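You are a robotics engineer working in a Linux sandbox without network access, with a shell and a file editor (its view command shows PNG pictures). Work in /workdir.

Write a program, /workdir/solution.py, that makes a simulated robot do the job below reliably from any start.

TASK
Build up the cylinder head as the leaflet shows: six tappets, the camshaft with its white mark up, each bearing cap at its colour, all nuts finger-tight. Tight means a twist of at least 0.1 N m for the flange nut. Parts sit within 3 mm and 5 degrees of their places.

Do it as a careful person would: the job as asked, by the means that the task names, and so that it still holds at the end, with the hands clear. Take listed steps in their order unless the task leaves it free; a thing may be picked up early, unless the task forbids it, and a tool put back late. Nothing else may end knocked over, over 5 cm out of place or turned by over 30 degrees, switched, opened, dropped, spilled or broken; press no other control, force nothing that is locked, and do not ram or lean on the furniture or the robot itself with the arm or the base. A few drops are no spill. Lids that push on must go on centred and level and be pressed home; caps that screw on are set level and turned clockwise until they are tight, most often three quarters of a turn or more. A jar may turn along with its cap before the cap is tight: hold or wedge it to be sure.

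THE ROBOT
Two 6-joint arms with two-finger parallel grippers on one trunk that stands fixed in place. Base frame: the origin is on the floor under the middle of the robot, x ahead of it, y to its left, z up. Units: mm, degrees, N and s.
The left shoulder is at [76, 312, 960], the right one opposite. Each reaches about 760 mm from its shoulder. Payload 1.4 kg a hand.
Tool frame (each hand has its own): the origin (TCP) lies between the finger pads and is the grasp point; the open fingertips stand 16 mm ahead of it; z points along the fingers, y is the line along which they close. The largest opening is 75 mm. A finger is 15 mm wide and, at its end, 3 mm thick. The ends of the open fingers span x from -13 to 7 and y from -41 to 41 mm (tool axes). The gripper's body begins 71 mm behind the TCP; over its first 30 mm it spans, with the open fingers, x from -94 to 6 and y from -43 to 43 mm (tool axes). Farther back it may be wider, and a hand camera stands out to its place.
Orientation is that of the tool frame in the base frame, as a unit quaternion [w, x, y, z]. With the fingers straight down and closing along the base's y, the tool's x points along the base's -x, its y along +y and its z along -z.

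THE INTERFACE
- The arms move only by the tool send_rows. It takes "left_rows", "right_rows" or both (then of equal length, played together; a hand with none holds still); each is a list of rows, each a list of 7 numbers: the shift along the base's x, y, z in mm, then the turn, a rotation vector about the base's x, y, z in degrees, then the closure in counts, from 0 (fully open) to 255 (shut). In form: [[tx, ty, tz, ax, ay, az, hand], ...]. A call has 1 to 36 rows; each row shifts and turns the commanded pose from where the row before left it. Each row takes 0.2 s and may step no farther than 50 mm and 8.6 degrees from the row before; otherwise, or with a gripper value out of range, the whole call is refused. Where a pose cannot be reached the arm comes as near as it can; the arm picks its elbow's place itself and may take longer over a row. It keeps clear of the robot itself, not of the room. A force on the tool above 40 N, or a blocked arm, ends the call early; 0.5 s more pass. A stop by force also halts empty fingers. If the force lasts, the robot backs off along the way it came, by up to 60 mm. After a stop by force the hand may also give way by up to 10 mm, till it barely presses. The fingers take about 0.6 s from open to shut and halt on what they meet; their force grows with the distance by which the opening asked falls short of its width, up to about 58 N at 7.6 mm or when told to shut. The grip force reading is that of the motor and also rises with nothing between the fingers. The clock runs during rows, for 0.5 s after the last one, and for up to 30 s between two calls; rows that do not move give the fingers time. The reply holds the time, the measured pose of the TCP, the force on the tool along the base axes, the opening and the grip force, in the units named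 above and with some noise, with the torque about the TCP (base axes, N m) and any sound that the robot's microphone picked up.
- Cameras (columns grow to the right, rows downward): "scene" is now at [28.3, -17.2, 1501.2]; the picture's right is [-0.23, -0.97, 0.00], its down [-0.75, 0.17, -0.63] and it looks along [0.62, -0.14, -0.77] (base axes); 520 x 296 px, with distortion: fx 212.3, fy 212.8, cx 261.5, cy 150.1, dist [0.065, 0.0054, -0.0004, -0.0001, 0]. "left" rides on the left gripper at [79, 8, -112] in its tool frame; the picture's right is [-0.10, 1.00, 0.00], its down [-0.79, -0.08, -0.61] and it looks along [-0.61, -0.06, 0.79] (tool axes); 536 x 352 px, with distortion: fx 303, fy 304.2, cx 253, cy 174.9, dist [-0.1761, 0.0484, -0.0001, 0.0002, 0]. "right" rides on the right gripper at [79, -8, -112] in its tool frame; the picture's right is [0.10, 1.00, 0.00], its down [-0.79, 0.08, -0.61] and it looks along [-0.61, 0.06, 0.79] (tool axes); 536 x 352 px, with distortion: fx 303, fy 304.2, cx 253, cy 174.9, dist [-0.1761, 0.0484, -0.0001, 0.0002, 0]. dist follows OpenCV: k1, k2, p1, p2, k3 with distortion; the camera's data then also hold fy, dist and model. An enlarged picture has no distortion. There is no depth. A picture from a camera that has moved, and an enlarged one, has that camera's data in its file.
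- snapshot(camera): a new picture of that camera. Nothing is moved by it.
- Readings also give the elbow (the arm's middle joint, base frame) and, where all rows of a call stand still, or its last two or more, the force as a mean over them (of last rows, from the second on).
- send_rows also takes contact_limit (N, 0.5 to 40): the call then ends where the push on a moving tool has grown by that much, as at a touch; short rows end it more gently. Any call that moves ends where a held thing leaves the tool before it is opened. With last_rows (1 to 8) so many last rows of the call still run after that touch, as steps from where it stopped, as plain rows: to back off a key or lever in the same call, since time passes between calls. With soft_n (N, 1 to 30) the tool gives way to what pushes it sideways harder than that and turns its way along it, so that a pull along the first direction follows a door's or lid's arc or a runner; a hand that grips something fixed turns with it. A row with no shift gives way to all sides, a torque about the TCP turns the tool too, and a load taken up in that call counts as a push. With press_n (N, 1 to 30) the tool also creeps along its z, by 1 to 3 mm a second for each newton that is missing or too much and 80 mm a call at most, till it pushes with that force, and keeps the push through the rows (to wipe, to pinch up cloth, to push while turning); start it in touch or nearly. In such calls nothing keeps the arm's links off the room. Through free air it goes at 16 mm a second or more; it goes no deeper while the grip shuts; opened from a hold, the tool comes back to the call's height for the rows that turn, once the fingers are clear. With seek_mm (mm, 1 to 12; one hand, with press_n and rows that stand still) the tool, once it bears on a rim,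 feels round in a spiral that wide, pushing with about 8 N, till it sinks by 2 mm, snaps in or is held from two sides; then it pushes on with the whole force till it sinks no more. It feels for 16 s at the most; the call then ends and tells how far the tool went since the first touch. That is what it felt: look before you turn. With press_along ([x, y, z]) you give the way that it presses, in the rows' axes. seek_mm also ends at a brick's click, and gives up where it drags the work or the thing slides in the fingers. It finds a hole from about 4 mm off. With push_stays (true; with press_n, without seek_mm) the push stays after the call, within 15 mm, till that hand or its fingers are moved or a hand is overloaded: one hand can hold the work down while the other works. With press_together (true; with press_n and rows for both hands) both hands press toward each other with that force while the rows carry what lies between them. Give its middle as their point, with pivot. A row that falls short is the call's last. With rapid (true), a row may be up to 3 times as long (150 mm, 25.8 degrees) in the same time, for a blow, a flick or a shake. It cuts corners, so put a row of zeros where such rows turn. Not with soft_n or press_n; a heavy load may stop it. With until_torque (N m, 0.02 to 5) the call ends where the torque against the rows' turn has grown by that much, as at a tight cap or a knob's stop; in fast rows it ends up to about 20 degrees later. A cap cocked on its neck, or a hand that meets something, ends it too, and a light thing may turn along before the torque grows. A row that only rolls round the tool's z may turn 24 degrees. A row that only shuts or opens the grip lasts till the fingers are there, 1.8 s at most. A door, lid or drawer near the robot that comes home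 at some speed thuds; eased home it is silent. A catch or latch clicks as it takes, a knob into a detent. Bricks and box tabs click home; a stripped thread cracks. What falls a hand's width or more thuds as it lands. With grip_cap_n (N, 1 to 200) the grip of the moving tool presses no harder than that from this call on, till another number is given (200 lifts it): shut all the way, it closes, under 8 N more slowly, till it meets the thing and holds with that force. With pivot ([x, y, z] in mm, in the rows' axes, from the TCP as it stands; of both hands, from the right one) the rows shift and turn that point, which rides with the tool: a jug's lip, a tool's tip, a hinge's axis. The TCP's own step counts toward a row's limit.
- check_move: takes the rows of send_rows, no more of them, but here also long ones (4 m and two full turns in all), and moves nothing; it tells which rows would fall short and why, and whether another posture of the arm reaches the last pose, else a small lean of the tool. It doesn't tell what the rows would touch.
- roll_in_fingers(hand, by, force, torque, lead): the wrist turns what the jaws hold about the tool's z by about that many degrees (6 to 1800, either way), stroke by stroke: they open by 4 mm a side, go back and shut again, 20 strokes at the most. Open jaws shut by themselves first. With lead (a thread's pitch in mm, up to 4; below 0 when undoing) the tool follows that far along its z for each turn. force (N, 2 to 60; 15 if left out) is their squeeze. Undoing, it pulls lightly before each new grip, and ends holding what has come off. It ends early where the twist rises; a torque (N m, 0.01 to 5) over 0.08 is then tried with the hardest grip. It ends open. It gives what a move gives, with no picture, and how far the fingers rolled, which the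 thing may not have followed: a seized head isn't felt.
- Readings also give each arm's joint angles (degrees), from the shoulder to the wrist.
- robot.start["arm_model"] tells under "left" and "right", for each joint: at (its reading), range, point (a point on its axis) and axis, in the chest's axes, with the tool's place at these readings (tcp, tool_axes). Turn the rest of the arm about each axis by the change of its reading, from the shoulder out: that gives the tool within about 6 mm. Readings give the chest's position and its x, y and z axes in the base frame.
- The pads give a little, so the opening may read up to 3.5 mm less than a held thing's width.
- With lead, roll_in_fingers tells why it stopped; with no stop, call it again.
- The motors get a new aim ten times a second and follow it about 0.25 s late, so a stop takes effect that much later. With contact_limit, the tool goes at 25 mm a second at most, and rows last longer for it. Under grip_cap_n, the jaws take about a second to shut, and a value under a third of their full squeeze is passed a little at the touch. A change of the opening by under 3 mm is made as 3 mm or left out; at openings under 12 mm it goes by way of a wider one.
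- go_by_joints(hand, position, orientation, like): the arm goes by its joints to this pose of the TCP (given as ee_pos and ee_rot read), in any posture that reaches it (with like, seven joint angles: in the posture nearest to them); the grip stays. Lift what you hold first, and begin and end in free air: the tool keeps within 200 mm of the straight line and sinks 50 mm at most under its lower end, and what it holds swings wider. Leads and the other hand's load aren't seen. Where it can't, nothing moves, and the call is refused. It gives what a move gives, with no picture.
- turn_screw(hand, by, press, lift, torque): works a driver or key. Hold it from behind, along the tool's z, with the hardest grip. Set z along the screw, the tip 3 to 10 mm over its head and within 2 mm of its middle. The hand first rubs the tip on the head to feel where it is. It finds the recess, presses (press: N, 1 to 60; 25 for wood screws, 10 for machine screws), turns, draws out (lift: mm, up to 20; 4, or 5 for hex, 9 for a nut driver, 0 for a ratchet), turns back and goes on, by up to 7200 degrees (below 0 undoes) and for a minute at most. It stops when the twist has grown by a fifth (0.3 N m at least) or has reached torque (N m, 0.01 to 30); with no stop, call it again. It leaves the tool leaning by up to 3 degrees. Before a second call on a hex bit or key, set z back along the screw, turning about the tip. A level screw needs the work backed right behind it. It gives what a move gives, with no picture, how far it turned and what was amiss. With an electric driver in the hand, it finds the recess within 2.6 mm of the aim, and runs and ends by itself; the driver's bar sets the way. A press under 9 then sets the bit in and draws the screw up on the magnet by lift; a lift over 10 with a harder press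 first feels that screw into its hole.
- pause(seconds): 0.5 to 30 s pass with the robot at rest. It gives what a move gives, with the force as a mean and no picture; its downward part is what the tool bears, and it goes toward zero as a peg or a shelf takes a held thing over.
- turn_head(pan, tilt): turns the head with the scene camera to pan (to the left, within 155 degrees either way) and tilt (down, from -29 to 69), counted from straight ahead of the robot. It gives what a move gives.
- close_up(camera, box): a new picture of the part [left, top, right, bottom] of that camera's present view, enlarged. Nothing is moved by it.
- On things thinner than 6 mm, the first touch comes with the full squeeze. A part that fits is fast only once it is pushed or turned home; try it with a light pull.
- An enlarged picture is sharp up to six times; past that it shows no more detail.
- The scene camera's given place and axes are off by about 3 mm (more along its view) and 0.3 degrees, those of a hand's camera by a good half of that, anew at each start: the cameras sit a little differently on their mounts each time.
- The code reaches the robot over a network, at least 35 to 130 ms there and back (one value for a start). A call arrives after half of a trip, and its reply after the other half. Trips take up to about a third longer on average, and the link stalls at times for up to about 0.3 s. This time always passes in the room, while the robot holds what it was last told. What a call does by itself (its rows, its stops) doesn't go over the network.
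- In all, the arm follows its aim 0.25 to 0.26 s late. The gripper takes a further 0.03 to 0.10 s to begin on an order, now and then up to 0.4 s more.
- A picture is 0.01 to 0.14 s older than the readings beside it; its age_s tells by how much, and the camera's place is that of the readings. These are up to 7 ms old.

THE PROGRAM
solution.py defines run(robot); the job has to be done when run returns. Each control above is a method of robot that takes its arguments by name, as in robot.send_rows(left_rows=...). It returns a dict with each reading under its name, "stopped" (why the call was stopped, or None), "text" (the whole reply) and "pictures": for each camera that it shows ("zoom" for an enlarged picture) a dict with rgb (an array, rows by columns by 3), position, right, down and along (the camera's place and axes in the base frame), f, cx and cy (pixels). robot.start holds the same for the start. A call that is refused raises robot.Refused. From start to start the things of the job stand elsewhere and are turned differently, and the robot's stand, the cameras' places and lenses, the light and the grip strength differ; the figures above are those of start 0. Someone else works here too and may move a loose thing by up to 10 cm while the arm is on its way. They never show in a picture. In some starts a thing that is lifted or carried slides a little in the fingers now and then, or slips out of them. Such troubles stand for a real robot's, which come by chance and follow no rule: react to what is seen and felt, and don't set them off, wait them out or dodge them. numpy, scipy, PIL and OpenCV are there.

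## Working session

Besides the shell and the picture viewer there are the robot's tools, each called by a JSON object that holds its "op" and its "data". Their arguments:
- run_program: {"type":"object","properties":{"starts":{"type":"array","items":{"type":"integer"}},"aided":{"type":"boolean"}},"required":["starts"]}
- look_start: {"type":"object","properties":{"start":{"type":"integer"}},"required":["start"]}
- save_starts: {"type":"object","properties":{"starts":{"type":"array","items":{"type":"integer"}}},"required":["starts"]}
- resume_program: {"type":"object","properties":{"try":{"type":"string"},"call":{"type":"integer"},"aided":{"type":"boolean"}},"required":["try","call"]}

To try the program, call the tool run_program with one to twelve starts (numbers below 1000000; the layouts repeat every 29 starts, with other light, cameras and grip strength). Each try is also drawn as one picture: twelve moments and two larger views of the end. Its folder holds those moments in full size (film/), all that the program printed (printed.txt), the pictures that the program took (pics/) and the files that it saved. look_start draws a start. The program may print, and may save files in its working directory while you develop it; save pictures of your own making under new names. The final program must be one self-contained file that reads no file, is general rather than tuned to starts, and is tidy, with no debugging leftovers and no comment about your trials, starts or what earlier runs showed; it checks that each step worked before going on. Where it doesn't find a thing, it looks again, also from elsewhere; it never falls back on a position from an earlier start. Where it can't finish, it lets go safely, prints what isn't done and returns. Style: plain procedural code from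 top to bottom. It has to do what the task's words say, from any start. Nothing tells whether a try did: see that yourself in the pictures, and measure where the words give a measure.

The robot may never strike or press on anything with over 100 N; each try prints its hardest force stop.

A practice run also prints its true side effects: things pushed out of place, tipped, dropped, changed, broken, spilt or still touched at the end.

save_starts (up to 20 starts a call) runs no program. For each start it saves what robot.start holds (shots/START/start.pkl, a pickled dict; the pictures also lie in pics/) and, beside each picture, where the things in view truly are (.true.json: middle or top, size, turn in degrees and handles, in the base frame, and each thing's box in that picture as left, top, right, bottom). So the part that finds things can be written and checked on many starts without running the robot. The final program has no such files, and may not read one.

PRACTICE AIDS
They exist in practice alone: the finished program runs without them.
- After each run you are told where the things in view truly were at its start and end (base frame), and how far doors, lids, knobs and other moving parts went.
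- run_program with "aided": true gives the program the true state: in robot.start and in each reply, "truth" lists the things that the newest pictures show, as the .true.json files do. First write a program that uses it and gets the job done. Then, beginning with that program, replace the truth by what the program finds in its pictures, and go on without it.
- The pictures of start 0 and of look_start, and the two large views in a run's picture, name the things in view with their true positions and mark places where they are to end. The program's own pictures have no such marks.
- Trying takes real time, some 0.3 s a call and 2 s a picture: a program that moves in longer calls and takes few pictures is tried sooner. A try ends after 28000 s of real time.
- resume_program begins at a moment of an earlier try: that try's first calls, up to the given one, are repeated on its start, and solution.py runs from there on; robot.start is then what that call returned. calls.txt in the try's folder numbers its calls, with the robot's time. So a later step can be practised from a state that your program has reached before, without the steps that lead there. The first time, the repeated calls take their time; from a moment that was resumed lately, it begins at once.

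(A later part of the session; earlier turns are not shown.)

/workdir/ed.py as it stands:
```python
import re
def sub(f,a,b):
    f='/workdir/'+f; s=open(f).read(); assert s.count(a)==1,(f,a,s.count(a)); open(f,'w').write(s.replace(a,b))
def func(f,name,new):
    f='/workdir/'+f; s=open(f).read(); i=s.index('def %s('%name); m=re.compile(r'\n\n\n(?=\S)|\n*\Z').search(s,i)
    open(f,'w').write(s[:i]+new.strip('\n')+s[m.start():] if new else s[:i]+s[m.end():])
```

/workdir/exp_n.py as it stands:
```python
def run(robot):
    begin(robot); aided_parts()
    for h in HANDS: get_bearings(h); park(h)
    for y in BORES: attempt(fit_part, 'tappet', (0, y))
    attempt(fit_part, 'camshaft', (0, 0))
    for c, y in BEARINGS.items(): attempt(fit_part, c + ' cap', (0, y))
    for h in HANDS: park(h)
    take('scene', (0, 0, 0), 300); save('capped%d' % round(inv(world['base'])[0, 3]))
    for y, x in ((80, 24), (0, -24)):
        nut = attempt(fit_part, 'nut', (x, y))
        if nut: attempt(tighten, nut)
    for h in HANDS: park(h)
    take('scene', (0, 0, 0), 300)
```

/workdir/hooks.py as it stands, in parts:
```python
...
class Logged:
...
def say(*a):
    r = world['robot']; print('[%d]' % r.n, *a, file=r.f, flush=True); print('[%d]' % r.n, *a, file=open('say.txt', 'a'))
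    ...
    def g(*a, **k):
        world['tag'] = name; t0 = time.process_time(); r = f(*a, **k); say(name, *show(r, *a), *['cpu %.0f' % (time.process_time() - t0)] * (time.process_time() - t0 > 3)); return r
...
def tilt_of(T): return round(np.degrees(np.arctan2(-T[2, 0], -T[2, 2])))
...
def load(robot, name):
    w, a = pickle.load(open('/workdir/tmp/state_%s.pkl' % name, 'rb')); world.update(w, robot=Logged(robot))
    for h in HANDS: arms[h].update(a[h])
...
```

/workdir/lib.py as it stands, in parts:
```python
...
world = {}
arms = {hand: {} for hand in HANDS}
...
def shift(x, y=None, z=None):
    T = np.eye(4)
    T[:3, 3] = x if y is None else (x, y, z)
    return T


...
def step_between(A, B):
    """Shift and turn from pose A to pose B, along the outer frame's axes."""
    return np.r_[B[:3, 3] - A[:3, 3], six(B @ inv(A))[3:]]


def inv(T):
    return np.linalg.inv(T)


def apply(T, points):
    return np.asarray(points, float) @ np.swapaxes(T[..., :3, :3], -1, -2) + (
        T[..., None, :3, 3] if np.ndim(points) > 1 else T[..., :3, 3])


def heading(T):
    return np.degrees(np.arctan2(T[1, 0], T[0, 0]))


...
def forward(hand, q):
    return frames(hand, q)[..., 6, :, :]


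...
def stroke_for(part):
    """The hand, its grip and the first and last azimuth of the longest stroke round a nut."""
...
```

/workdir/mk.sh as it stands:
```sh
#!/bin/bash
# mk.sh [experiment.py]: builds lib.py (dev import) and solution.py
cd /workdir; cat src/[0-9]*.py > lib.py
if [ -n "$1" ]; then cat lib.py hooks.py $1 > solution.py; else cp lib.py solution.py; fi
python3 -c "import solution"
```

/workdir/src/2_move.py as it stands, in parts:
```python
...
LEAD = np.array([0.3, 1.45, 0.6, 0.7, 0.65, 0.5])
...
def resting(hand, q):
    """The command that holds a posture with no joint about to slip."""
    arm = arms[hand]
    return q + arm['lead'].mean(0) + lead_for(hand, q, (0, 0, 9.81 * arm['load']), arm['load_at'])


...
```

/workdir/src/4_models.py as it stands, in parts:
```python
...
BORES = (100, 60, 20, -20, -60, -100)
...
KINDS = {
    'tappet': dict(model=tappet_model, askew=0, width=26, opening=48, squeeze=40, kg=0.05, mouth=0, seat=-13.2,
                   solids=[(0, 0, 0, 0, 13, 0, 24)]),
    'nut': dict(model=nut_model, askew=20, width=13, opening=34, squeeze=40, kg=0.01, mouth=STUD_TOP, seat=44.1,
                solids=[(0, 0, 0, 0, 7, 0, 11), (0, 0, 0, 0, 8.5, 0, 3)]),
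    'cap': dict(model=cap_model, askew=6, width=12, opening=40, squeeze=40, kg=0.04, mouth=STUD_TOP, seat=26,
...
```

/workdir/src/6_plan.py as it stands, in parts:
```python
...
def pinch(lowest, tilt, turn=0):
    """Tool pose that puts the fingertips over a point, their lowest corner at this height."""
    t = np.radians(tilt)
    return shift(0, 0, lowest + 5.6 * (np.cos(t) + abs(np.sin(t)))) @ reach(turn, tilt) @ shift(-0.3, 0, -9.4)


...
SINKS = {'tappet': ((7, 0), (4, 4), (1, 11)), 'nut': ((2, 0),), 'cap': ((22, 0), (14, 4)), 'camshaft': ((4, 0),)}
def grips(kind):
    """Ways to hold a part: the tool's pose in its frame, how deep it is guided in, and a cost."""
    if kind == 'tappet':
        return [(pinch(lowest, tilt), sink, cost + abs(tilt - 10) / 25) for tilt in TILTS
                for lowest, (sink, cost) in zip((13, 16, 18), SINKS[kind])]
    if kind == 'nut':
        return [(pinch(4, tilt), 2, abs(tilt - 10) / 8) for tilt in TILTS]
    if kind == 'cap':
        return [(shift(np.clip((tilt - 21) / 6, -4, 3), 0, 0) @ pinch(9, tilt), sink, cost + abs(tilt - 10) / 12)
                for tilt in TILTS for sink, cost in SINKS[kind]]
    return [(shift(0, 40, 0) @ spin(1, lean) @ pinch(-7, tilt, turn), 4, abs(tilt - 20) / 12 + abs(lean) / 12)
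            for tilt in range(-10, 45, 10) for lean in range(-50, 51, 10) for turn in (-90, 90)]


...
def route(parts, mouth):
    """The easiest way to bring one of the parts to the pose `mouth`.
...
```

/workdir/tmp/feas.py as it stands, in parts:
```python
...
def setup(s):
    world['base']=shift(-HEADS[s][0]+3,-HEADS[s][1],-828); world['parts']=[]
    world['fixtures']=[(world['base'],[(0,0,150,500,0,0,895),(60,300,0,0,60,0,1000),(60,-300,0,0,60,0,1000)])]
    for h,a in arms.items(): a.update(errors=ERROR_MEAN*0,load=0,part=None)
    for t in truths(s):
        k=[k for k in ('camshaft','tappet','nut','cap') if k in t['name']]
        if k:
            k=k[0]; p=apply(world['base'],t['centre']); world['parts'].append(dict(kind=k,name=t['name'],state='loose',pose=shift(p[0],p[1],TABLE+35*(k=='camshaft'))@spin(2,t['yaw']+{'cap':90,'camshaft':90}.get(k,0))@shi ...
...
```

```bash
cd /workdir; python3 - <<'E'
from ed import *
sub('src/6_plan.py',"""                for lowest, (sink, cost) in zip((13, 16, 18), SINKS[kind])]""","""                for lowest, (sink, cost) in zip((13, 16, 18), SINKS[kind])] + [
            (pinch(lowest, tilt) @ shift(0, 0, -2.5), 1, 15) for lowest, tilt in ((17.5, 58), (19, 60))]""")
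E
./mk.sh exp_n.py; cat > tmp/r.py <<'E'
from tmp.feas import *
for s in map(int,sys.argv[1:]):
    setup(s); t0=time.time(); out=''
    world['fixtures']=[(world['base'],[(0,0,172,500,0,0,860),(60,300,0,0,60,0,1000),(60,-300,0,0,60,0,1000)])]
    for kind,places in (('tappet',[(0,y) for y in BORES]),('camshaft',[(0,0)]),('cap',[(0,80),(0,0),(0,-80)]),('nut',[(x,y) for y in (80,0,-80) for x in (24,-24)])):
      out+=' '+kind[:3]+':'
      for pl in places:
        m=shift(*pl,KINDS[kind]['mouth']); o=' '
        for k in range(2):
          ps=[p for p in world['parts'] if p['kind']==kind and p['state']=='loose']
          if not ps: o+='none'; break
          try: p,h,turn,g,spot=route(ps,m)
          except Trouble as e: o+='FAIL%s'%[(*apply(inv(world['base']),p['pose'][:3,3])[:2].round().tolist(),round(heading(p['pose']))) for p in ps]; break
          o+='%s%d'%(h[0],tilt_of(g))
          if spot is None: p.update(state='fitted',pose=shift(*pl,KINDS[kind]['seat']),place=pl); break
          p.update(pose=spot,moved=True)
        if kind=='nut' and p['state']=='fitted':
            try: r=stroke_for(p); o+='/%d'%(r[2]-r[3])
            except Trouble as e: o+='/FAIL'
        out+=o
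    print(s,out,'%.0fs'%(time.time()-t0),flush=True)
E
(N=40 ./py tmp/r.py $(seq 0 2 28) > tmp/o1.txt &  N=40 ./py tmp/r.py $(seq 1 2 28) > tmp/o2.txt; wait); sort -n tmp/o1.txt tmp/o2.txt
```

```text
0  tap: l55 l45 l50 l55 l58 l30r55 cam: r30 cap: r55 r55 none nut: l50/35 l45/40 r50/60 r45/60 r50/60 l10r38/120 10s
1  tap: l45 r45 l50 l30r0 l20r10 l50r0 cam: r20 cap: r30 r20 r20 nut: r30/50 r20/60 r30/120 r20/120 r45/120 l50/120 30s
2  tap: l45 l10 l45 r45 l-10 r50 cam: l30 cap: r38 r20 r30 nut: l20/60 l20/60 l30/120 l20/120 r20/120 l30/120 20s
3  tap: l45 l10 l45 l30r45 l45 l58r45 cam: l30 cap: r45 r30 r30 nut: l30/45 l20/60 l38/120 l30/120 r30/120 l38/120 25s
4  tap: l0 l10 l45 r45 l30 l45r45 cam: l30 cap: r55 r38 r45 nut: l20/50 l20/60 l30/120 l20/120 r30/120 l30/120 20s
5  tap: l50 l45 l50 r55 l45 l20r50 cam: l20 cap: r50 r38 r50 nut: l38/50 l30/60 r45/60 l30/120 r50/120 l45/120 15s
6  tap: l50 r45 l45 r55 l45 l50r50 cam: l20 cap: r55 r45 r55 nut: l38/50 l30/60 r45/60 l30/120 r38/120 r30/120 17s
7  tap: l45 l30r-10 l45 l50r0 l50r0 l50r0 cam: r20 cap: r30 r20 r20 nut: r30/45 r20/60 r30/120 r30/120 r50/120 l50/120 36s
8  tap: l45 l10 l45 r45 l30r0 r55 cam: r20 cap: r30 r20 r20 nut: l20/60 l20/60 r20/120 l20/120 r20/120 r38/120 32s
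9  tap: l45 l10 l45 r45 l30r0 r50 cam: l30 cap: r30 r20 r38 nut: l20/55 l20/60 r20/120 r20/120 r20/120 r30/120 27s
10  tap: l45 l10 l45 r45 r0 r50 cam: l20 cap: r38 r20 r38 nut: l20/60 l20/60 l30/120 l20/120 r38/120 l38/120 22s
11  tap: l45 r0 l45 r45 l45r0 l50r0 cam: r20 cap: r10 r10 r20 nut: r20/60 r20/60 r20/120 r20/120 r30/120 r38/120 33s
12  tap: l45 l10 l45 r45 l38 l30r45 cam: r30 cap: r45 r38 r20 nut: l30/45 l20/60 r30/120 r30/120 r30/120 l38/120 22s
13  tap: l45 l10 l45 r45 l20r0 l55r45 cam: l30 cap: r30 r20 r20 nut: l20/55 l20/60 r20/120 r20/120 r20/120 r30/120 31s
14  tap: l45 l10 l45 r45 r0 l50r-10 cam: r20 cap: r30 r20 r-10r10 nut: l20/60 l20/60 r20/120 r20/120 r20/120 l38/120 32s
15  tap: l50 r45 l45 l30r45 l45 l0r45 cam: r20 cap: r45 r38 r55 nut: l38/50 l30/45 r38/120 l38/120 r45/120 l50/120 18s
16  tap: l45 l10 l45 r45 l38r0 none cam: l30 cap: r30 r20 r10 nut: l20/60 l20/60 r20/120 r20/120 r20/120 r20/120 27s
17  tap: l45 l30r-10 l45 r45 l50r0 l50r0 cam: r20 cap: r30 r20 r30 nut: r30/45 r20/55 r20/120 r20/120 r20/120 r38/120 29s
18  tap: l45 l10 l45 l10 l-10 l30r45 cam: r20 cap: r38 r20 r20 nut: l20/60 l20/60 r30/120 l20/120 r30/120 l30/120 26s
19  tap: l45 l20 l45 l10r45 l45r10 l45r0 cam: r20 cap: r38 r50 r50 nut: l30/45 l20/60 r30/120 r20/120 r20/120 r30/120 32s
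20  tap: l45 l10 r0 r45 l30r0 l30r0 cam: r20 cap: r10 r10 r10 nut: r20/60 r20/60 l30/120 l30/120 r10/120 r-10/120 35s
21  tap: l0 l10 l45 l10 l30 none cam: l30 cap: l45 r50 r55 nut: l20/45 l20/60 l30/120 l20/120 l30/120 l20/120 17s
22  tap: l45 l10 l45 r45 l38 r50 cam: l20 cap: r45 r30 FAIL[(726.0, -232.0, 110)] nut: l30/50 l20/60 l30/120 l20/120 r30/120 r38/120 16s
23  tap: l45 r30 l45 r45 l45r0 l50r0 cam: l30 cap: r30 r20 r20 nut: r30/45 r20/60 r30/120 r30/120 r45/120 r45/120 33s
24  tap: l45 l10 l45 r45 l30r0 r50 cam: r20 cap: r30 r20 r10 nut: l20/55 l20/60 r20/120 r20/120 r20/120 r30/120 28s
25  tap: l45 l10 l45 r45 l30r0 l45r0 cam: l30 cap: r30 r20 r20 nut: l20/60 l20/60 r20/120 r20/120 r20/120 l38/120 38s
26  tap: l45 r30 l45 r50 l30r0 l50r0 cam: r20 cap: r30 r30 r20 nut: r30/45 r20/55 r30/120 r30/120 r30/120 l50/120 27s
27  tap: l0 l10 l45 l30r45 l30 l45r45 cam: l30 cap: r55 r45 r30 nut: l20/45 l20/60 l30/120 l20/120 l38/120 l30/120 24s
28  tap: l45 r0 l45 r45 l38r0 none cam: r20 cap: r20 r10 r20 nut: r20/60 r20/60 r20/120 r20/120 r20/120 r38/120 22s
```

{"op": "run_program", "data": {"starts": [2,3,5,11], "aided": true}}

```text
start 2: the program ran to its end; ended at 1522 s after 654 calls; force stops 0; side effects: none; picture: runs/026_start2/film.png
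truly, at the start (base frame, mm): bucket tappet middle [380.0, 216.0, 752.0], turned -10.0 degrees; bucket tappet middle [391.0, 313.0, 752.0], turned -40.0 degrees; bucket tappet middle [323.0, 373.0, 752.0], turned 35.0 degrees; bucket tappet middle [429.0, 257.0, 752.0], turned -99.0 degrees; bucket tappet middle [588.0, 260.0, 752.0], turned 17.0 degrees; bucket tappet middle [505.0, 313.0, 752.0], turned 106.0 degrees; camshaft middle [266.0, -230.0, 775.0], turned -97.0 degrees; red-marked bearing cap middle [459.0, -261.0, 749.0], turned -144.0 degrees; yellow-marked bearing cap middle [611.0, -363.0, 749.0], turned 130.0 degrees; blue-marked bearing cap middle [535.0, -219.0, 749.0], turned 164.0 degrees; flange nut middle [278.0, 191.0, 745.0], turned -119.0 degrees; flange nut middle [270.0, 261.0, 745.0], turned -46.0 degrees; flange nut middle [250.0, 357.0, 745.0], turned 82.0 degrees; flange nut middle [237.0, 129.0, 745.0], turned -69.0 degrees; flange nut middle [328.0, 210.0, 745.0], turned 6.0 degrees; flange nut middle [302.0, 312.0, 745.0], turned -121.0 degrees
truly, at the end (base frame, mm): bucket tappet middle [475.0, -20.0, 828.0], turned 28.0 degrees; bucket tappet middle [475.0, -100.0, 828.0], turned -20.0 degrees; bucket tappet middle [475.0, -60.0, 828.0], turned 31.0 degrees; bucket tappet middle [475.0, 60.0, 828.0], turned 166.0 degrees; bucket tappet middle [475.0, 100.0, 828.0], turned -44.0 degrees; bucket tappet middle [475.0, 20.0, 828.0], turned 56.0 degrees; camshaft middle [475.0, 14.0, 855.0], turned -90.0 degrees; red-marked bearing cap middle [475.0, 80.0, 864.0], turned -90.0 degrees; yellow-marked bearing cap middle [475.0, 0.0, 864.0], turned 90.0 degrees; blue-marked bearing cap middle [475.0, -80.0, 864.0], turned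 90.0 degrees; flange nut middle [451.0, 0.0, 879.0], turned -150.0 degrees; flange nut middle [270.0, 261.0, 745.0], turned -46.0 degrees; flange nut middle [250.0, 357.0, 745.0], turned 82.0 degrees; flange nut middle [237.0, 129.0, 745.0], turned -69.0 degrees; flange nut middle [499.0, 80.0, 879.0], turned -32.0 degrees; flange nut middle [302.0, 312.0, 745.0], turned -121.0 degrees

start 3: the program ran to its end; ended at 1327 s after 590 calls; force stops 0; side effects: none; picture: runs/026_start3/film.png
truly, at the start (base frame, mm): bucket tappet middle [519.0, 222.0, 752.0], turned -104.0 degrees; bucket tappet middle [607.0, 339.0, 752.0], turned 162.0 degrees; bucket tappet middle [399.0, 281.0, 752.0], turned -70.0 degrees; bucket tappet middle [656.0, 236.0, 752.0], turned 109.0 degrees; bucket tappet middle [780.0, 241.0, 752.0], turned -112.0 degrees; bucket tappet middle [431.0, 417.0, 752.0], turned 167.0 degrees; camshaft middle [408.0, -194.0, 775.0], turned -91.0 degrees; red-marked bearing cap middle [630.0, -237.0, 749.0], turned -131.0 degrees; yellow-marked bearing cap middle [540.0, -452.0, 749.0], turned 23.0 degrees; blue-marked bearing cap middle [544.0, -240.0, 749.0], turned -73.0 degrees; flange nut middle [478.0, 290.0, 745.0], turned -118.0 degrees; flange nut middle [358.0, 277.0, 745.0], turned -105.0 degrees; flange nut middle [311.0, 242.0, 745.0], turned -42.0 degrees; flange nut middle [413.0, 202.0, 745.0], turned 96.0 degrees; flange nut middle [550.0, 266.0, 745.0], turned 60.0 degrees; flange nut middle [290.0, 327.0, 745.0], turned -155.0 degrees
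truly, at the end (base frame, mm): bucket tappet middle [525.0, -60.0, 828.0], turned 160.0 degrees; bucket tappet middle [525.0, 100.0, 828.0], turned 82.0 degrees; bucket tappet middle [525.0, -100.0, 828.0], turned -30.0 degrees; bucket tappet middle [525.0, 20.0, 828.0], turned 45.0 degrees; bucket tappet middle [780.0, 241.0, 752.0], turned -112.0 degrees; bucket tappet middle [525.0, 60.0, 828.0], turned 57.0 degrees; camshaft middle [408.0, -177.0, 783.0], turned -91.0 degrees; red-marked bearing cap middle [525.0, 79.0, 864.0], turned -90.0 degrees; yellow-marked bearing cap middle [525.0, 0.0, 864.0], turned 91.0 degrees; blue-marked bearing cap middle [525.0, -80.0, 864.0], turned -91.0 degrees; flange nut middle [501.0, 0.0, 879.0], turned 169.0 degrees; flange nut middle [358.0, 277.0, 745.0], turned -105.0 degrees; flange nut middle [311.0, 242.0, 745.0], turned -42.0 degrees; flange nut middle [413.0, 202.0, 745.0], turned 96.0 degrees; flange nut middle [549.0, 80.0, 879.0], turned 29.0 degrees; flange nut middle [290.0, 327.0, 745.0], turned -155.0 degrees

start 5: the program crashed; ended at 331 s after 184 calls; force stops 0; side effects: tappet is still touched; picture: runs/026_start5/film.png
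truly, at the start (base frame, mm): bucket tappet middle [531.0, 200.0, 752.0], turned 66.0 degrees; bucket tappet middle [451.0, 322.0, 752.0], turned -66.0 degrees; bucket tappet middle [505.0, 354.0, 752.0], turned 127.0 degrees; bucket tappet middle [648.0, 241.0, 752.0], turned 37.0 degrees; bucket tappet middle [519.0, 286.0, 752.0], turned 81.0 degrees; bucket tappet middle [679.0, 405.0, 752.0], turned 134.0 degrees; camshaft middle [411.0, -155.0, 775.0], turned -83.0 degrees; red-marked bearing cap middle [550.0, -265.0, 749.0], turned -11.0 degrees; yellow-marked bearing cap middle [709.0, -331.0, 749.0], turned -119.0 degrees; blue-marked bearing cap middle [630.0, -241.0, 749.0], turned -38.0 degrees; flange nut middle [426.0, 223.0, 745.0], turned 95.0 degrees; flange nut middle [352.0, 210.0, 745.0], turned -154.0 degrees; flange nut middle [392.0, 290.0, 745.0], turned -14.0 degrees; flange nut middle [442.0, 127.0, 745.0], turned -24.0 degrees; flange nut middle [580.0, 282.0, 745.0], turned -47.0 degrees; flange nut middle [420.0, 371.0, 745.0], turned 2.0 degrees
truly, at the end (base frame, mm): bucket tappet middle [531.0, 200.0, 752.0], turned 66.0 degrees; bucket tappet middle [451.0, 322.0, 752.0], turned -66.0 degrees; bucket tappet middle [506.0, 354.0, 783.0], turned 127.0 degrees; bucket tappet middle [599.0, 25.0, 843.0], turned 72.0 degrees; bucket tappet middle [575.0, 60.0, 828.0], turned 4.0 degrees; bucket tappet middle [575.0, 100.0, 828.0], turned 53.0 degrees; camshaft middle [411.0, -155.0, 775.0], turned -83.0 degrees; red-marked bearing cap middle [550.0, -265.0, 749.0], turned -11.0 degrees; yellow-marked bearing cap middle [709.0, -331.0, 749.0], turned -119.0 degrees; blue-marked bearing cap middle [630.0, -241.0, 749.0], turned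 -38.0 degrees; flange nut middle [426.0, 223.0, 745.0], turned 95.0 degrees; flange nut middle [352.0, 210.0, 745.0], turned -154.0 degrees; flange nut middle [392.0, 290.0, 745.0], turned -14.0 degrees; flange nut middle [442.0, 127.0, 745.0], turned -24.0 degrees; flange nut middle [580.0, 282.0, 745.0], turned -47.0 degrees; flange nut middle [420.0, 371.0, 745.0], turned 2.0 degrees
Traceback (most recent call last):
  File "solution.py", line 1368, in run
    for y in BORES: attempt(fit_part, 'tappet', (0, y))
                    ~~~~~~~^^^^^^^^^^^^^^^^^^^^^^^^^^^^
  File "solution.py", line 1355, in attempt
    try: return f(*a)
                ~^^^^
  File "solution.py", line 1270, in fit_part
    insert(hand, shift(*place, kind['mouth']))
    ~~~~~~^^^^^^^^^^^^^^^^^^^^^^^^^^^^^^^^^^^^
  File "solution.py", line 1128, in insert
    travel(hand, joints_for(hand, tool_for(hand, goal, 35)))
    ~~~~~~^^^^^^^^^^^^^^^^^^^^^^^^^^^^^^^^^^^^^^^^^^^^^^^^^^
  File "solution.py", line 861, in travel
    poses = tool_pose(hand, np.linspace(up[a], down[b], int(np.abs(up[a] - down[b]).max() / 2.5) + 2))
                                                        ~~~^^^^^^^^^^^^^^^^^^^^^^^^^^^^^^^^^^^^^
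ValueError: cannot convert float NaN to integer

start 11: the program ran to its end; ended at 1318 s after 670 calls; force stops 0; side effects: none; picture: runs/026_start11/film.png
truly, at the start (base frame, mm): bucket tappet middle [357.0, 28.0, 752.0], turned -21.0 degrees; bucket tappet middle [405.0, 116.0, 752.0], turned 133.0 degrees; bucket tappet middle [508.0, 191.0, 752.0], turned 65.0 degrees; bucket tappet middle [679.0, 55.0, 752.0], turned -72.0 degrees; bucket tappet middle [541.0, 70.0, 752.0], turned -71.0 degrees; bucket tappet middle [552.0, 137.0, 752.0], turned -103.0 degrees; camshaft middle [293.0, -378.0, 775.0], turned -98.0 degrees; red-marked bearing cap middle [400.0, -366.0, 749.0], turned -99.0 degrees; yellow-marked bearing cap middle [447.0, -464.0, 749.0], turned -25.0 degrees; blue-marked bearing cap middle [593.0, -405.0, 749.0], turned -148.0 degrees; flange nut middle [365.0, -66.0, 745.0], turned 96.0 degrees; flange nut middle [260.0, 49.0, 745.0], turned 146.0 degrees; flange nut middle [376.0, 234.0, 745.0], turned -14.0 degrees; flange nut middle [274.0, -90.0, 745.0], turned 175.0 degrees; flange nut middle [408.0, 173.0, 745.0], turned -31.0 degrees; flange nut middle [329.0, 122.0, 745.0], turned 55.0 degrees
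truly, at the end (base frame, mm): bucket tappet middle [475.0, -90.0, 828.0], turned 119.0 degrees; bucket tappet middle [475.0, -130.0, 828.0], turned 61.0 degrees; bucket tappet middle [475.0, -170.0, 828.0], turned 105.0 degrees; bucket tappet middle [475.0, -210.0, 828.0], turned -119.0 degrees; bucket tappet middle [474.0, -131.0, 852.0], turned -111.0 degrees; bucket tappet middle [475.0, -50.0, 828.0], turned -151.0 degrees; camshaft middle [467.0, 6.0, 829.0], turned -83.0 degrees; red-marked bearing cap middle [475.0, -69.0, 889.0], turned -90.0 degrees; yellow-marked bearing cap middle [475.0, -150.0, 864.0], turned -91.0 degrees; blue-marked bearing cap middle [475.0, -230.0, 864.0], turned -90.0 degrees; flange nut middle [365.0, -66.0, 745.0], turned 96.0 degrees; flange nut middle [451.0, -150.0, 879.0], turned 76.0 degrees; flange nut middle [376.0, 234.0, 745.0], turned -14.0 degrees; flange nut middle [274.0, -90.0, 745.0], turned 175.0 degrees; flange nut middle [408.0, 173.0, 745.0], turned -31.0 degrees; flange nut middle [329.0, 122.0, 745.0], turned 55.0 degrees
```

```bash
cd /workdir
cat > dig.py <<'E'
import sys,glob,re
for run in sorted(glob.glob('runs/%s*'%sys.argv[1])):
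    print('#',run); line=''; ins=[]
    def flush():
        global line,ins
        if ins: line+=' | nut z '+' '.join(ins) if len(ins)>1 else ' | '+ins[0]
        if line: print(re.sub(r'\s+',' ',line).replace('[ ','[').replace('np.float64',''))
        line='';ins=[]
    nut=False
    for l in open(run+'/say.txt'):
        w=l.split(); 
        if len(w)<2 or not l.startswith('['): continue
        k=w[1]
        if k in('route','stroke_for'): flush(); nut=k=='stroke_for'; line=w[0]+' '+' '.join(w[3:]).replace(' via None','')
        elif k=='attitude_for': line+=' >az%s s%s '%(w[3],w[5])
        elif k=='land': line+='L'
        elif k=='work_in': line+='w'
        elif k=='inspect':
            v=[float(x) for x in re.findall(r'-?\d+\.?\d*(?:e-?\d+)?',l.split('inspect')[1])]
            ins.append('%.1f'%v[2] if nut else ' '.join('%.1f'%x for x in v[:6]))
        elif k in('TROUBLE','NOTE'): line+=' !!'+w[0]+' '.join(w[2:])[:110]
    flush()
E
N=100 ./py dig.py 026
```

```text
# runs/026_start11
[21] tappet [73. 288.] -> [0. 100.] left az -40 tilt 45 >az-90 s7 Lw | -0.1 100.0 -13.0 -0.2 -0.0 -0.0
[45] tappet [-122. 179.] -> [0. 60.] right az 130 tilt 0 >az-90 s7 L | 0.2 60.0 -11.2 -1.0 -0.9 0.0
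[68] tappet [-74. 267.] -> [0. 20.] right az 160 tilt 0 >az90 s4 LwwLwwLww !![116]the tappet does not go in
[127] tappet [62. 221.] -> [0. 20.] left az -10 tilt 45 >az-90 s7 LwwLwwLww !![214]the tappet does not go in
[225] tappet [29. 342.] -> [0. -20.] right az 50 tilt 45 >az90 s7 L | 0.7 -19.9 -11.4 0.2 0.3 -0.0
[249] tappet [200. 206.] -> [0. -60.] left az -20 tilt 50 via [-165. -14.] cpu 5
[268] tappet [-162. -15.] -> [0. -60.] right az 80 tilt 0 >az90 s7 L !![291]no tappet is in sight !![301]no tappet is in sight | -0.1 -60.1 -11.2 1.2 0.4 0.0
[311] camshaft [-187. -241.] -> [0. 0.] right az 82 tilt 20 >az0 s4 LwwLwwLww !![416]the camshaft does not go in !![427]no camshaft is in sight
[437] red cap [-78. -215.] -> [0. 80.] right az -9 tilt 20 >az0 s22 LwwLw | 1.3 78.4 50.1 -4.0 -3.9 -0.0
[488] yellow cap [-31. -313.] -> [0. 0.] right az 65 tilt 10 >az0 s22 Lw | 0.5 -0.3 26.8 -0.2 -0.6 -0.3
[514] blue cap [115. -254.] -> [0. -80.] right az -58 tilt 20 >az0 s22 L !![554]no hand can bring the nut to its place !![564]no hand can bring the nut to its place | 0.2 -79.5 26.7 -0.7 -0.7 0.2
[574] nut [-219. 200.] -> [-24. 0.] right az 90 tilt 20 >az20 s2 L | -23.9 0.8 51.5 -0.0 0.3 45.4
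[596] right 10 ((82.5), (-37.5)) | nut z 50.7 50.8 49.7 48.5 47.3 45.9 45.1 44.8 44.5 44.1 43.9 43.9
# runs/026_start2
[21] tappet [107. 261.] -> [0. 100.] left az -30 tilt 45 >az-90 s7 Lw | 0.2 100.0 -12.9 -0.2 0.1 -0.0
[54] tappet [-52. 257.] -> [0. 60.] left az 0 tilt 10 >az-90 s7 L | 0.4 60.3 -13.2 1.1 -1.8 -0.0
[79] tappet [24. 313.] -> [0. 20.] left az -40 tilt 45 cpu 3 >az-90 s7 Lw | -0.0 19.9 -12.8 -0.2 0.1 -0.0
[104] tappet [-100. 215.] -> [0. -20.] right az 50 tilt 45 >az90 s7 Lw | -0.0 -20.1 -12.9 0.1 -0.5 0.0
[131] tappet [-158. 372.] -> [0. -60.] left az 70 tilt -10 >az70 s4 Lw | 0.2 -60.1 -11.8 0.2 -1.1 -0.0
[164] tappet [-90. 312.] -> [0. -100.] right az 70 tilt 55 >az90 s7 Lw | 0.5 -99.8 -12.9 -0.1 -0.1 0.0
[207] camshaft [-213. -245.] -> [0. 0.] left az -97 tilt 30 >az0 s4 LwwLw | -0.3 0.5 26.2 -0.0 0.8 -0.2
[274] red cap [-18. -261.] -> [0. 80.] right az -54 tilt 38 >az0 s22 Lw | 0.1 80.5 25.2 -0.2 -0.1 0.2
[309] yellow cap [134. -362.] -> [0. 0.] right az 40 tilt 30 >az0 s22 Lw | 0.2 0.5 26.0 -0.7 -0.2 0.3
[335] blue cap [57. -219.] -> [0. -80.] right az 74 tilt 20 >az0 s22 L | 0.3 -79.6 26.4 -0.5 -0.5 -0.0
[362] nut [-152. 209.] -> [24. 80.] left az 50 tilt 20 >az-30 s2 Lw | 24.5 79.6 50.3 0.7 0.9 30.1
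[388] left 20 ((-45.0), (-105.0)) !![468]the left arm was stopped: stopped in row 11 (left hand): the held thing left the tool; the commanded pose is n | nut z 51.4 50.6 49.9 48.4 47.2
[478] left 20 ((-45.0), (-105.0)) !![523]the left arm was stopped: stopped in row 5 (left hand): the held thing left the tool; the commanded pose is no !![524]again the left arm was stopped: stopped in row 5 (left hand): the held thing left the tool; the comma
[532] nut [-202. 190.] -> [-24. 0.] right az 70 tilt 20 >az40 s2 L | -23.5 0.4 50.7 -0.4 -0.1 3.9
[557] left 20 ((22.5), (-97.5)) | nut z 49.8 50.9 49.4 48.3 47.1 45.8 45.0 44.8 44.6 43.9 43.8 43.6 43.6
# runs/026_start3
[21] tappet [81. 344.] -> [0. 100.] left az 0 tilt 45 !![31]the left arm was stopped: stopped in row 5 (left hand): the held thing left the tool; the commanded pose is no
[42] tappet [86. 351.] -> [0. 100.] left az 0 tilt 45 >az-90 s7 Lw | 0.2 99.8 -13.0 -0.2 -0.1 0.0
[66] tappet [-95. 421.] -> [0. 60.] left az 20 tilt 10 >az-90 s7 Lw | 0.8 60.0 -12.7 1.0 -1.3 -0.0
[96] tappet [131. 241.] -> [0. 20.] left az -30 tilt 45 >az-90 s7 Lw | -0.4 20.2 -11.1 0.6 -1.7 -0.0
[126] tappet [-126. 285.] -> [0. -20.] right az 60 tilt 45 !![136]the right arm was stopped: stopped in row 5 (right hand): the held thing left the tool; the commanded pose is 
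[148] tappet [-126. 282.] -> [0. -20.] right az 60 tilt 45 !![155]the right arm was stopped: stopped in row 5 (right hand): the held thing left the tool; the commanded pose is 
[167] tappet [-6. 226.] -> [0. -60.] left az 20 tilt 30 via [-209. -51.] cpu 5
[182] tappet [-206. -52.] -> [0. -60.] right az 70 tilt 10 >az90 s7 L | 0.2 -60.2 -12.7 -0.5 -0.4 0.0
[207] tappet [-127. 282.] -> [0. -100.] right az 40 tilt 50 >az90 s7 L | 0.5 -100.1 -10.4 0.5 -0.3 -0.0
[235] camshaft [-116. -204.] -> [0. 0.] left az -97 tilt 30 !![249]the left arm was stopped: stopped in row 6 (left hand): the arm was blocked; the commanded pose is now the mea
[261] camshaft [-120. -196.] -> [0. 0.] left az -96 tilt 30 !![270]the left arm was stopped: stopped in row 6 (left hand): the arm was blocked; the commanded pose is now the mea
[282] red cap [106. -232.] -> [0. 80.] right az -26 tilt 45 >az0 s22 Lw | 0.8 79.9 25.7 -0.3 -0.0 -0.1
[309] yellow cap [16. -448.] -> [0. 0.] right az -67 tilt 30 >az0 s22 Lw | 0.5 0.1 25.7 -0.5 -0.0 -0.8
[343] blue cap [20. -236.] -> [0. -80.] right az 17 tilt 20 >az0 s22 Lw | 0.8 -80.0 25.9 -0.3 -0.5 -0.5
[375] nut [25. 270.] -> [24. 80.] left az 10 tilt 30 >az-20 s2 L | 24.2 79.7 51.0 0.7 0.7 -2.1
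[398] left 38 ((35.0), (-85.0)) !![401]the nut is not to be seen in its place
[411] left 38 ((35.0), (-85.0)) !![466]the left arm was stopped: stopped in row 5 (left hand): the held thing left the tool; the commanded pose is no !![467]again the left arm was stopped: stopped in row 5 (left hand): the held thing left the tool; the command
[475] nut [-47. 294.] -> [-24. 0.] left az 50 tilt 30 >az-40 s2 Lww | -23.9 -0.5 50.8 0.6 0.7 -41.1
[507] left 30 ((25.0), (-95.0)) | nut z 50.3 51.6 50.1 49.0 47.5 46.2 45.2 44.7 44.6 44.4 44.0 43.8 44.0
# runs/026_start5
[21] tappet [106. 411.] -> [0. 100.] left az -10 tilt 50 >az-90 s7 Lw | 0.2 100.0 -13.2 -0.2 -0.0 -0.0
[46] tappet [-54. 292.] -> [0. 60.] left az 40 tilt 45 >az-40 s1 Lw !![72]the tappet is not to be seen in its place
[82] tappet [75. 247.] -> [0. 60.] left az -10 tilt 45 >az-40 s1 LwwLwwLww !![165]the tappet does not go in
[176] tappet [-68. 360.] -> [0. 20.] left az 40 tilt 45 >az-90 s7 
```

```bash
cd /workdir; for r in runs/026*; do echo $r $(stat -c %y $r/solution.py $r/my/$(ls $r/my | head -1) $r/log.txt | cut -c12-19) $(ls $r/my | wc -l); done; cat > lg.py <<'E'
import sys,glob,re
run=glob.glob('runs/%s*'%sys.argv[1])[0]; a,b=int(sys.argv[2]),int(sys.argv[3]); calls=len(sys.argv)>4
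for l in open(run+'/log.txt'):
    m=re.match(r'\[?(\d+)',l)
    if m and a<=int(m.group(1))<=b and 'close_up' not in l and (calls or l[0]=='['):
        print(re.sub(r'\s+',' ',l).replace('[ ','[').replace('send_rows ','').replace("'",'').replace(', ',' ').replace('look_at_',''))
E
./py lg.py 026_start3 21 32 c; ./py lg.py 026_start3 130 137 c;  ./py lg.py 026_start3 235 250 c
```

```text
runs/026_start11 13:24:22 13:24:26 13:45:03 240
runs/026_start2 13:24:22 13:24:26 13:46:02 201
runs/026_start3 13:24:22 13:24:27 13:43:23 184
runs/026_start5 13:24:22 13:24:27 13:29:33 68
21 {right_rows: 16} t 27.8 ([228.1 -502.5 1023.5] [2.0 -2.3 1.2] [-0.04 -0.06 -0.05] 30.4 0.2) [] 
[21] route ===== tappet [81. 344.] -> [0. 100.] left az 0 tilt 45 via None 
22 {left_rows: 14} t 32.9 ([596.1 341.0 799.5] [0.3 -0.3 1.3] [0.01 0.07 -0.02] 48.3 0.0) [] 
[23] look_at 0.55 [81.94 345.64 -87.31 0. 0. 0. ] 
24 {left_rows: 6} t 34.7 ([601.2 344.6 772.3] [-4.7 -1.5 2.6] [0.05 0.09 0.02] 48.3 0.0) [] 
[25] look_at 0.65 [80.97 343.62 -87.52 0. 0. 0. ] 
26 {left_rows: 17} t 38.8 ([603.8 343.1 775.0] [0.6 0.2 0.0] [0.02 -0.04 0.02] 48.3 0.0) [] 
27 {left_rows: 5} t 40.3 ([602.4 342.8 773.7] [-0.6 -0.2 0.0] [0.02 0.02 0.03] 48.3 0.0) [] 
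28 {left_rows: 17} t 44.3 ([602.3 343.1 773.6] [0.0 -0.4 0.7] [-0.02 0.04 -0.02] 48.3 0.1) [] 
29 {left_rows: 17} t 48.3 ([602.1 343.4 773.7] [-0.3 -0.1 0.7] [0.02 0.01 0.0] 48.3 0.0) [] 
[29] settle 1.02 [75.81 343.94 -60.78] 
30 {left_rows: 1 grip_cap_n: 40} t 49.8 ([602.3 343.3 773.7] [-0.6 -0.4 0.6] [0.01 0.03 0.05] 24.5 36.0) [] 
[30] set_fingers 24.5 
31 {left_rows: 5} t 51.4 ([604.5 343.9 804.5] [1.0 -1.9 -1.9] [0.02 -0.04 0.03] 3.4 0.0) [stopped in row 5 (left hand): the held thing left the tool; the commanded pose is now the measured one] 
[31] TROUBLE the left arm was stopped: stopped in row 5 (left hand): the held thing left the tool; the commanded pose is now the measured one 
32 {left_rows: 3} t 52.8 ([604.3 343.4 803.5] [-0.8 0.1 -0.4] [0.02 0.01 0.01] 39.5 0.0) [] 
130 {right_rows: 34} t 235.9 ([381.6 291.7 818.9] [-1.1 -1.2 1.0] [-0.09 0.02 0.08] 48.5 0.0) [] 
[131] look_at 0.46 [-123.35 281.12 -92.84 0. 0. 0. ] 
132 {right_rows: 7} t 237.9 ([388.9 290.4 790.6] [-0.3 0.6 1.8] [-0.06 0.01 -0.02] 48.5 0.1) [] 
[133] look_at 0.52 [-126.11 280.36 -92.99 0. 0. 0. ] 
134 {right_rows: 5} t 239.6 ([386.0 288.9 787.0] [-0.5 0.2 0.4] [0.02 -0.01 -0.02] 48.5 0.1) [] 
[134] settle 0.85 [-130.01 273.67 -64.91] 
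135 {right_rows: 1 grip_cap_n: 40} t 241.2 ([386.2 289.7 788.5] [0.5 1.1 -0.1] [0.03 0.0 0.0] 24.5 36.5) [] 
[135] set_fingers 24.5 
136 {right_rows: 5} t 242.8 ([388.2 289.0 815.6] [0.1 -0.3 -2.7] [0.04 -0.02 0.0] 4.9 0.1) [stopped in row 5 (right hand): the held thing left the tool; the commanded pose is now the measured one] 
[136] TROUBLE the right arm was stopped: stopped in row 5 (right hand): the held thing left the tool; the commanded pose is now the measured one 
137 {left_rows: 5} t 244.4 ([216.5 487.9 1058.7] [1.3 0.9 1.4] [-0.04 0.05 0.07] 31.5 0.0) [] 
[235] inspect [0.45 -100.12 -10.4 0.46 -0.28 -0. ] 
[235] route ===== camshaft [-116. -204.] -> [0. 0.] left az -97 tilt 30 via None 
236 {right_rows: 2} t 440.7 ([530.4 -106.8 930.2] [0.9 1.1 -1.7] [-0.03 -0.05 -0.04] 31.5 0.0) [] 
237 {right_rows: 15} t 444.2 ([227.2 -500.8 1025.3] [2.2 -2.8 1.4] [0.04 -0.03 0.03] 31.5 0.1) [] 
238 {left_rows: 30} t 451.1 ([403.4 -170.0 827.1] [-0.4 0.8 1.9] [0.04 -0.02 -0.03] 55.5 0.1) [] 
[240] look_at 0.57 [-119.86 -207.65 -54.01 -0.3 -0.31 -0.93] 
241 {left_rows: 7} t 453.8 ([403.0 -173.1 799.0] [0.4 -0.3 2.1] [0.04 0.03 -0.07] 55.5 0.0) [] 
[243] look_at 0.54 [-121.18 -208.86 -54.25 -0.49 0.21 -0.97] 
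244 {left_rows: 17} t 458.5 ([400.1 -170.4 792.4] [0.9 -0.2 -0.2] [0.05 -0.02 -0.02] 55.5 0.0) [] 
245 {left_rows: 5} t 460.1 ([400.5 -170.3 792.1] [-1.4 0.3 -0.7] [0.0 0.02 -0.03] 55.5 0.1) [] 
246 {left_rows: 17} t 464.0 ([400.2 -170.4 792.2] [0.1 -0.9 1.3] [0.01 0.02 -0.03] 55.5 0.0) [] 
247 {left_rows: 5} t 465.6 ([400.7 -171.4 792.9] [0.4 -0.9 -0.4] [-0.06 0.03 0.0] 55.5 0.1) [] 
[247] settle 0.85 [-121.9 -164.52 -47.05] 
248 {left_rows: 1 grip_cap_n: 200} t 467.0 ([400.5 -171.5 792.9] [1.3 -2.6 0.1] [0.15 0.0 -0.06] 21.9 53.2) [] 
[248] set_fingers 21.9 
249 {left_rows: 6} t 469.3 ([395.2 -163.7 804.3] [0.0 0.4 -4.3] [-0.07 0.0 0.01] 21.9 53.0) [stops so far: 1 stopped in row 6 (left hand): the arm was blocked; the commanded pose is now the measured one] 
[249] TROUBLE the left arm was stopped: stopped in row 6 (left hand): the arm was blocked; the commanded pose is now the measured one 
250 {left_rows: 3} t 470.7 ([397.9 -166.1 804.4] [-1.8 1.8 -0.9] [0.04 0.02 0.01] 39.7 0.0) [stops so far: 1] 
```

```bash
cd /workdir; cat > tmp/a.py <<'E'
from tmp.feas import *
def lag(h,q,aim): 
    d=step_between(forward(h,q),forward(h,aim)); return d[:3].round(),round(np.linalg.norm(d[:3])),round(np.linalg.norm(d[3:]),1),(aim-q).round(1)
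for n in ('camup','camover'):
    w,a=pickle.load(open('tmp/state_%s.pkl'%n,'rb')); a=a['right']; print(n,lag('right',a['q'],a['aim']))
    if n=='camup': print(lag('right',a['q'],a['q']+[-0.3,-3.16,-2.32,-2.79,0.41,-1.17]))
for run,ns in (('026_start2',(215,219,222)),('026_start3',(242,)),('026_start11',(318,324))):
    have=sorted(int(f[-8:-4]) for f in glob.glob('runs/'+run+'/my/*.pkl'))
    for n in ns:
        v=pickle.load(open('runs/%s/my/%04d.pkl'%(run,min(have,key=lambda k:abs(k-n))),'rb')); h=v['camera']; q=v['q']
        arms[h].update(lead=np.array([-LEAD,LEAD]),load=.8,load_at=np.array([19,0,4.]))
        print(run,n,h,v['tag'],q.round(),lag(h,q,resting(h,q)-[0,1.45,.6,0,0,0]))
E
./py tmp/a.py; ./py lg.py 026_start2 207 274 c | cut -c1-150 | grep -v '^.[0-9]*. load' | head -60
```

```text
camup (array([24.,  7., 19.]), 31, np.float64(6.8), array([-0.1, -0.8, -0.4, -5.2,  0.6, -1.2]))
(array([31.,  9., 40.]), 52, np.float64(8.6), array([-0.3, -3.2, -2.3, -2.8,  0.4, -1.2]))
camover (array([19., 10., 48.]), 52, np.float64(9.3), array([ 0.2, -2.4, -1.5, -5.1,  2.1,  0.1]))
026_start2 215 left look_at [ 65.  54.  71.  27.  75. -30.] (array([ 13., -32.,  60.]), 69, np.float64(9.7), array([ 0. , -4.3, -2.3, -3. , -0.5, -0.1]))
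026_start2 219 left set_fingers [ 65.  52.  71.  28.  73. -29.] (array([ 12., -30.,  61.]), 69, np.float64(9.8), array([ 0. , -4.3, -2.3, -3.1, -0.8, -0. ]))
026_start2 222 left set_fingers [ 65.  52.  71.  28.  73. -29.] (array([ 12., -30.,  61.]), 69, np.float64(9.8), array([ 0. , -4.3, -2.3, -3.1, -0.8, -0. ]))
026_start3 242 left look_at [ 53.  57.  66.  24.  78. -35.] (array([ 23., -30.,  72.]), 81, np.float64(11.4), array([ 0. , -4.6, -2.5, -4.2, -0. , -0.5]))
026_start11 318 right look_at [-18.  12. 140.  30.  71. -99.] (array([19., -6., 16.]), 25, np.float64(4.3), array([ 0. , -2.7, -1.5, -0. ,  0.1, -0. ]))
026_start11 324 right look_at_work [ 23.  37.  71.  60.  71. -66.] (array([15.,  6., 43.]), 46, np.float64(7.2), array([ 0. , -3.9, -2.2, -1.1,  0. , -0.2]))
[207] inspect [0.49 -99.81 -12.86 -0.07 -0.11 0. ] 
[207] route ===== camshaft [-213. -245.] -> [0. 0.] left az -97 tilt 30 via None 
208 {right_rows: 2} t 419.0 ([479.6 -108.5 925.6] [-0.9 1.4 -0.4] [-0.06 0.0 -0.04] 31.5 0.1) [] 
209 {right_rows: 15} t 422.6 ([229.2 -498.2 1019.8] [2.9 -2.6 0.5] [0.01 -0.05 0.02] 31.5 0.1) [] 
210 {left_rows: 30} t 429.4 ([262.0 -209.2 822.1] [-0.3 -0.6 0.9] [0.05 0.01 0.0] 55.6 0.0) [] 
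[212] look_at 0.5 [-208.11 -241.76 -54.38 0.19 -0.57 -6.47] 
213 {left_rows: 7} t 432.1 ([272.3 -205.6 793.6] [0.4 -0.5 1.8] [0.08 0.07 -0.03] 55.6 0.1) [] 
[215] look_at 0.49 [-211.39 -244.06 -54.75 -0.03 0.32 -6.67] 
216 {left_rows: 17} t 436.7 ([267.4 -206.2 788.1] [0.5 1.1 -0.3] [-0.02 -0.01 -0.01] 55.6 0.1) [] 
217 {left_rows: 5} t 438.3 ([267.2 -205.8 786.8] [2.3 -3.3 0.3] [0.01 0.04 -0.01] 55.6 0.1) [] 
218 {left_rows: 17} t 442.3 ([268.0 -208.4 787.6] [0.6 -0.5 -0.4] [0.0 0.0 0.01] 55.6 0.1) [] 
219 {left_rows: 17} t 446.2 ([267.9 -207.4 787.5] [1.1 -3.6 0.4] [0.03 0.04 -0.01] 55.6 0.0) [] 
[219] settle 1.91 [-207.92 -200.39 -47.96] 
220 {left_rows: 1 grip_cap_n: 200} t 447.4 ([268.7 -207.3 787.7] [1.7 -1.6 0.5] [0.02 0.0 0.01] 21.8 52.7) [] 
[220] set_fingers 21.8 
221 {left_rows: 6} t 449.2 ([267.6 -206.2 810.9] [0.7 0.7 -10.2] [0.02 -0.07 0.03] 21.8 53.3) [] 
[223] pick [0.11 44.29 6.18 109.71 110.9 -32.23] 
[223] attitude_for az 0 sink 4 
224 {left_rows: 4} t 451.4 ([270.3 -210.3 887.8] [0.5 -0.3 -9.2] [0.05 -0.07 0.07] 21.8 53.2) [] 
225 {left_rows: 14} t 455.0 ([482.4 41.3 902.6] [3.6 -2.2 -5.8] [0.23 0.04 0.04] 21.8 52.9) [] 
[227] work 0.48 [5.84 1.7 62.7 0.57 -1.02 0.83] 
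228 {left_rows: 6} t 457.4 ([481.2 37.8 889.6] [0.8 0.7 -5.2] [0.26 0.02 0.06] 21.8 53.4) [] 
[230] work 0.56 [3.85 -1.3 51.22 -0.85 -0.83 -0.36] 
231 {left_rows: 5} t 459.6 ([481.4 38.0 889.6] [-4.0 1.0 -6.2] [0.15 -0.07 -0.02] 21.8 53.3) [] 
232 {left_rows: 5} t 461.2 ([481.3 37.8 889.4] [-4.2 2.1 -6.6] [0.17 -0.02 0.02] 21.8 52.6) [] 
233 {left_rows: 5} t 462.8 ([481.6 37.3 888.6] [-3.5 1.4 -6.3] [0.14 -0.03 -0.02] 21.8 53.2) [] 
234 {left_rows: 5} t 464.3 ([481.1 37.4 885.5] [-0.7 0.0 -6.7] [0.17 -0.01 -0.01] 21.8 53.4) [] 
[234] settle 2.22 [3.87 -1.43 46.99 -0.71 -0.54 -0.38] 
[236] work 0.56 [3.6 -1.37 46.76 -0.71 -0.28 -0.37] 
237 {left_rows: 5} t 466.3 ([481.4 37.2 885.5] [0.3 -0.2 -5.9] [0.15 0.0 -0.03] 21.8 53.3) [] 
238 {left_rows: 5} t 467.9 ([480.7 37.3 885.3] [-0.2 -1.0 -7.1] [0.16 0.01 -0.02] 21.8 53.2) [] 
239 {left_rows: 5} t 469.5 ([480.6 37.4 885.2] [-0.7 -0.1 -5.9] [0.18 -0.04 0.02] 21.8 53.0) [] 
240 {left_rows: 5} t 471.1 ([480.7 37.6 885.1] [0.3 -0.2 -6.3] [0.17 -0.04 0.01] 21.8 52.4) [] 
[240] settle 2.0 [3.13 -1.23 46.34 -0.66 -0.16 -0.38] 
[242] work 0.57 [2.94 -1.26 46.31 -0.66 -0.07 -0.43] 
243 {left_rows: 5} t 473.1 ([480.9 36.9 885.0] [0.0 0.8 -7.2] [0.19 -0.06 -0.01] 21.8 52.8) [] 
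244 {left_rows: 5} t 474.7 ([480.6 36.4 881.2] [1.1 -1.1 -8.4] [0.18 0.04 0.02] 21.8 53.6) [] 
245 {left_rows: 5} t 476.3 ([479.7 37.0 880.9] [-4.1 1.4 -8.2] [0.16 -0.03 0.01] 21.8 52.9) [] 
246 {left_rows: 17} t 480.2 ([480.5 36.6 881.6] [0.1 1.0 -6.7] [0.15 0.0 0.0] 21.8 53.1) [] 
[246] settle 3.28 [2.64 -2.42 42.94 -0.82 0.29 -0.53] 
[248] work 0.57 [2.42 -2.46 42.77 -0.77 0.48 -0.54] 
249 {left_rows: 6} t 482.5 ([478.7 36.8 873.0] [-3.7 1.0 -5.5] [0.11 -0.06 -0.01] 21.8 52.8) [] 
[249] land [0.83 -1.73 33.84 -0.32 1.4 -0.53] [0.11 -0.46 -2.02 -1.57 -2.79 0.05] 
[251] work 0.49 [1.05 -2.14 34.53 -0.36 1.39 -0.46] 
252 {left_rows: 21} t 487.7 ([477.7 35.6 871.7] [5.8 -0.9 0.4] [-0.02 0.03 -0.04] 21.8 52.7) [] 
[252] work_in [0.16 -3.21 33.17 -1.18 0.28 -0.58] [0.32 -1.42 -0.44 -3.15 -1.01 0.49] 
[254] work 0.52 [-0.02 -3.06 33.88 -1.41 0.28 -0.5 ] 
255 {left_rows: 21} t 492.9 ([478.4 34.9 871.6] [1.4 -1.0 -1.6] [0.02 0.03 -0.06] 21.8 53.3) [] 
[255] work_in [0.81 -3.54 33.88 -1.52 0.07 -0.5 ] [0.32 -1.24 -0.83 -2.56 -0.81 0.39] 
[257] work 0.43 [0.46 -3.92 34.09 -1.61 0.03 -0.55] 
258 {left_rows: 4} t 494.6 ([475.4 38.4 876.0] [0.3 -0.7 -9.5] [0.05 0.0 -0.03] 21.8 53.4) [] 
[260] work 0.55 [-1.9 -0.49 36.11 -0.34 0.63 -0.1 ] 
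261 {left_rows: 17} t 499.2 ([478.2 39.0 880.7] [-2.7 1.5 -7.9] [0.1 -0.06 0.0] 21.8 53.3) [] 
262 {left_rows: 17} t 503.2 ([479.8 39.2 881.3] [-1.3 0.6 -7.4] [0.1 -0.04 0.0] 21.8 53.3) [] 
[262] settle 0.64 [1.64 -1.02 41.34 -0.49 -0.62 -0.13] 
[264] work 0.52 [1.71 -1.23 41.81 -0.5 -0.46 -0.17] 
265 {left_rows: 6} t 505.4 ([478.1 39.6 871.4] [-4.2 1.8 -5.8] [0.14 0.03 -0.01] 21.8 52.9) [] 
[265] land [0.13 -0.41 31.66 0.03 0.57 -0.17] [0.11 -0.76 -1.95 -1.75 -2.49 0.16] 
```

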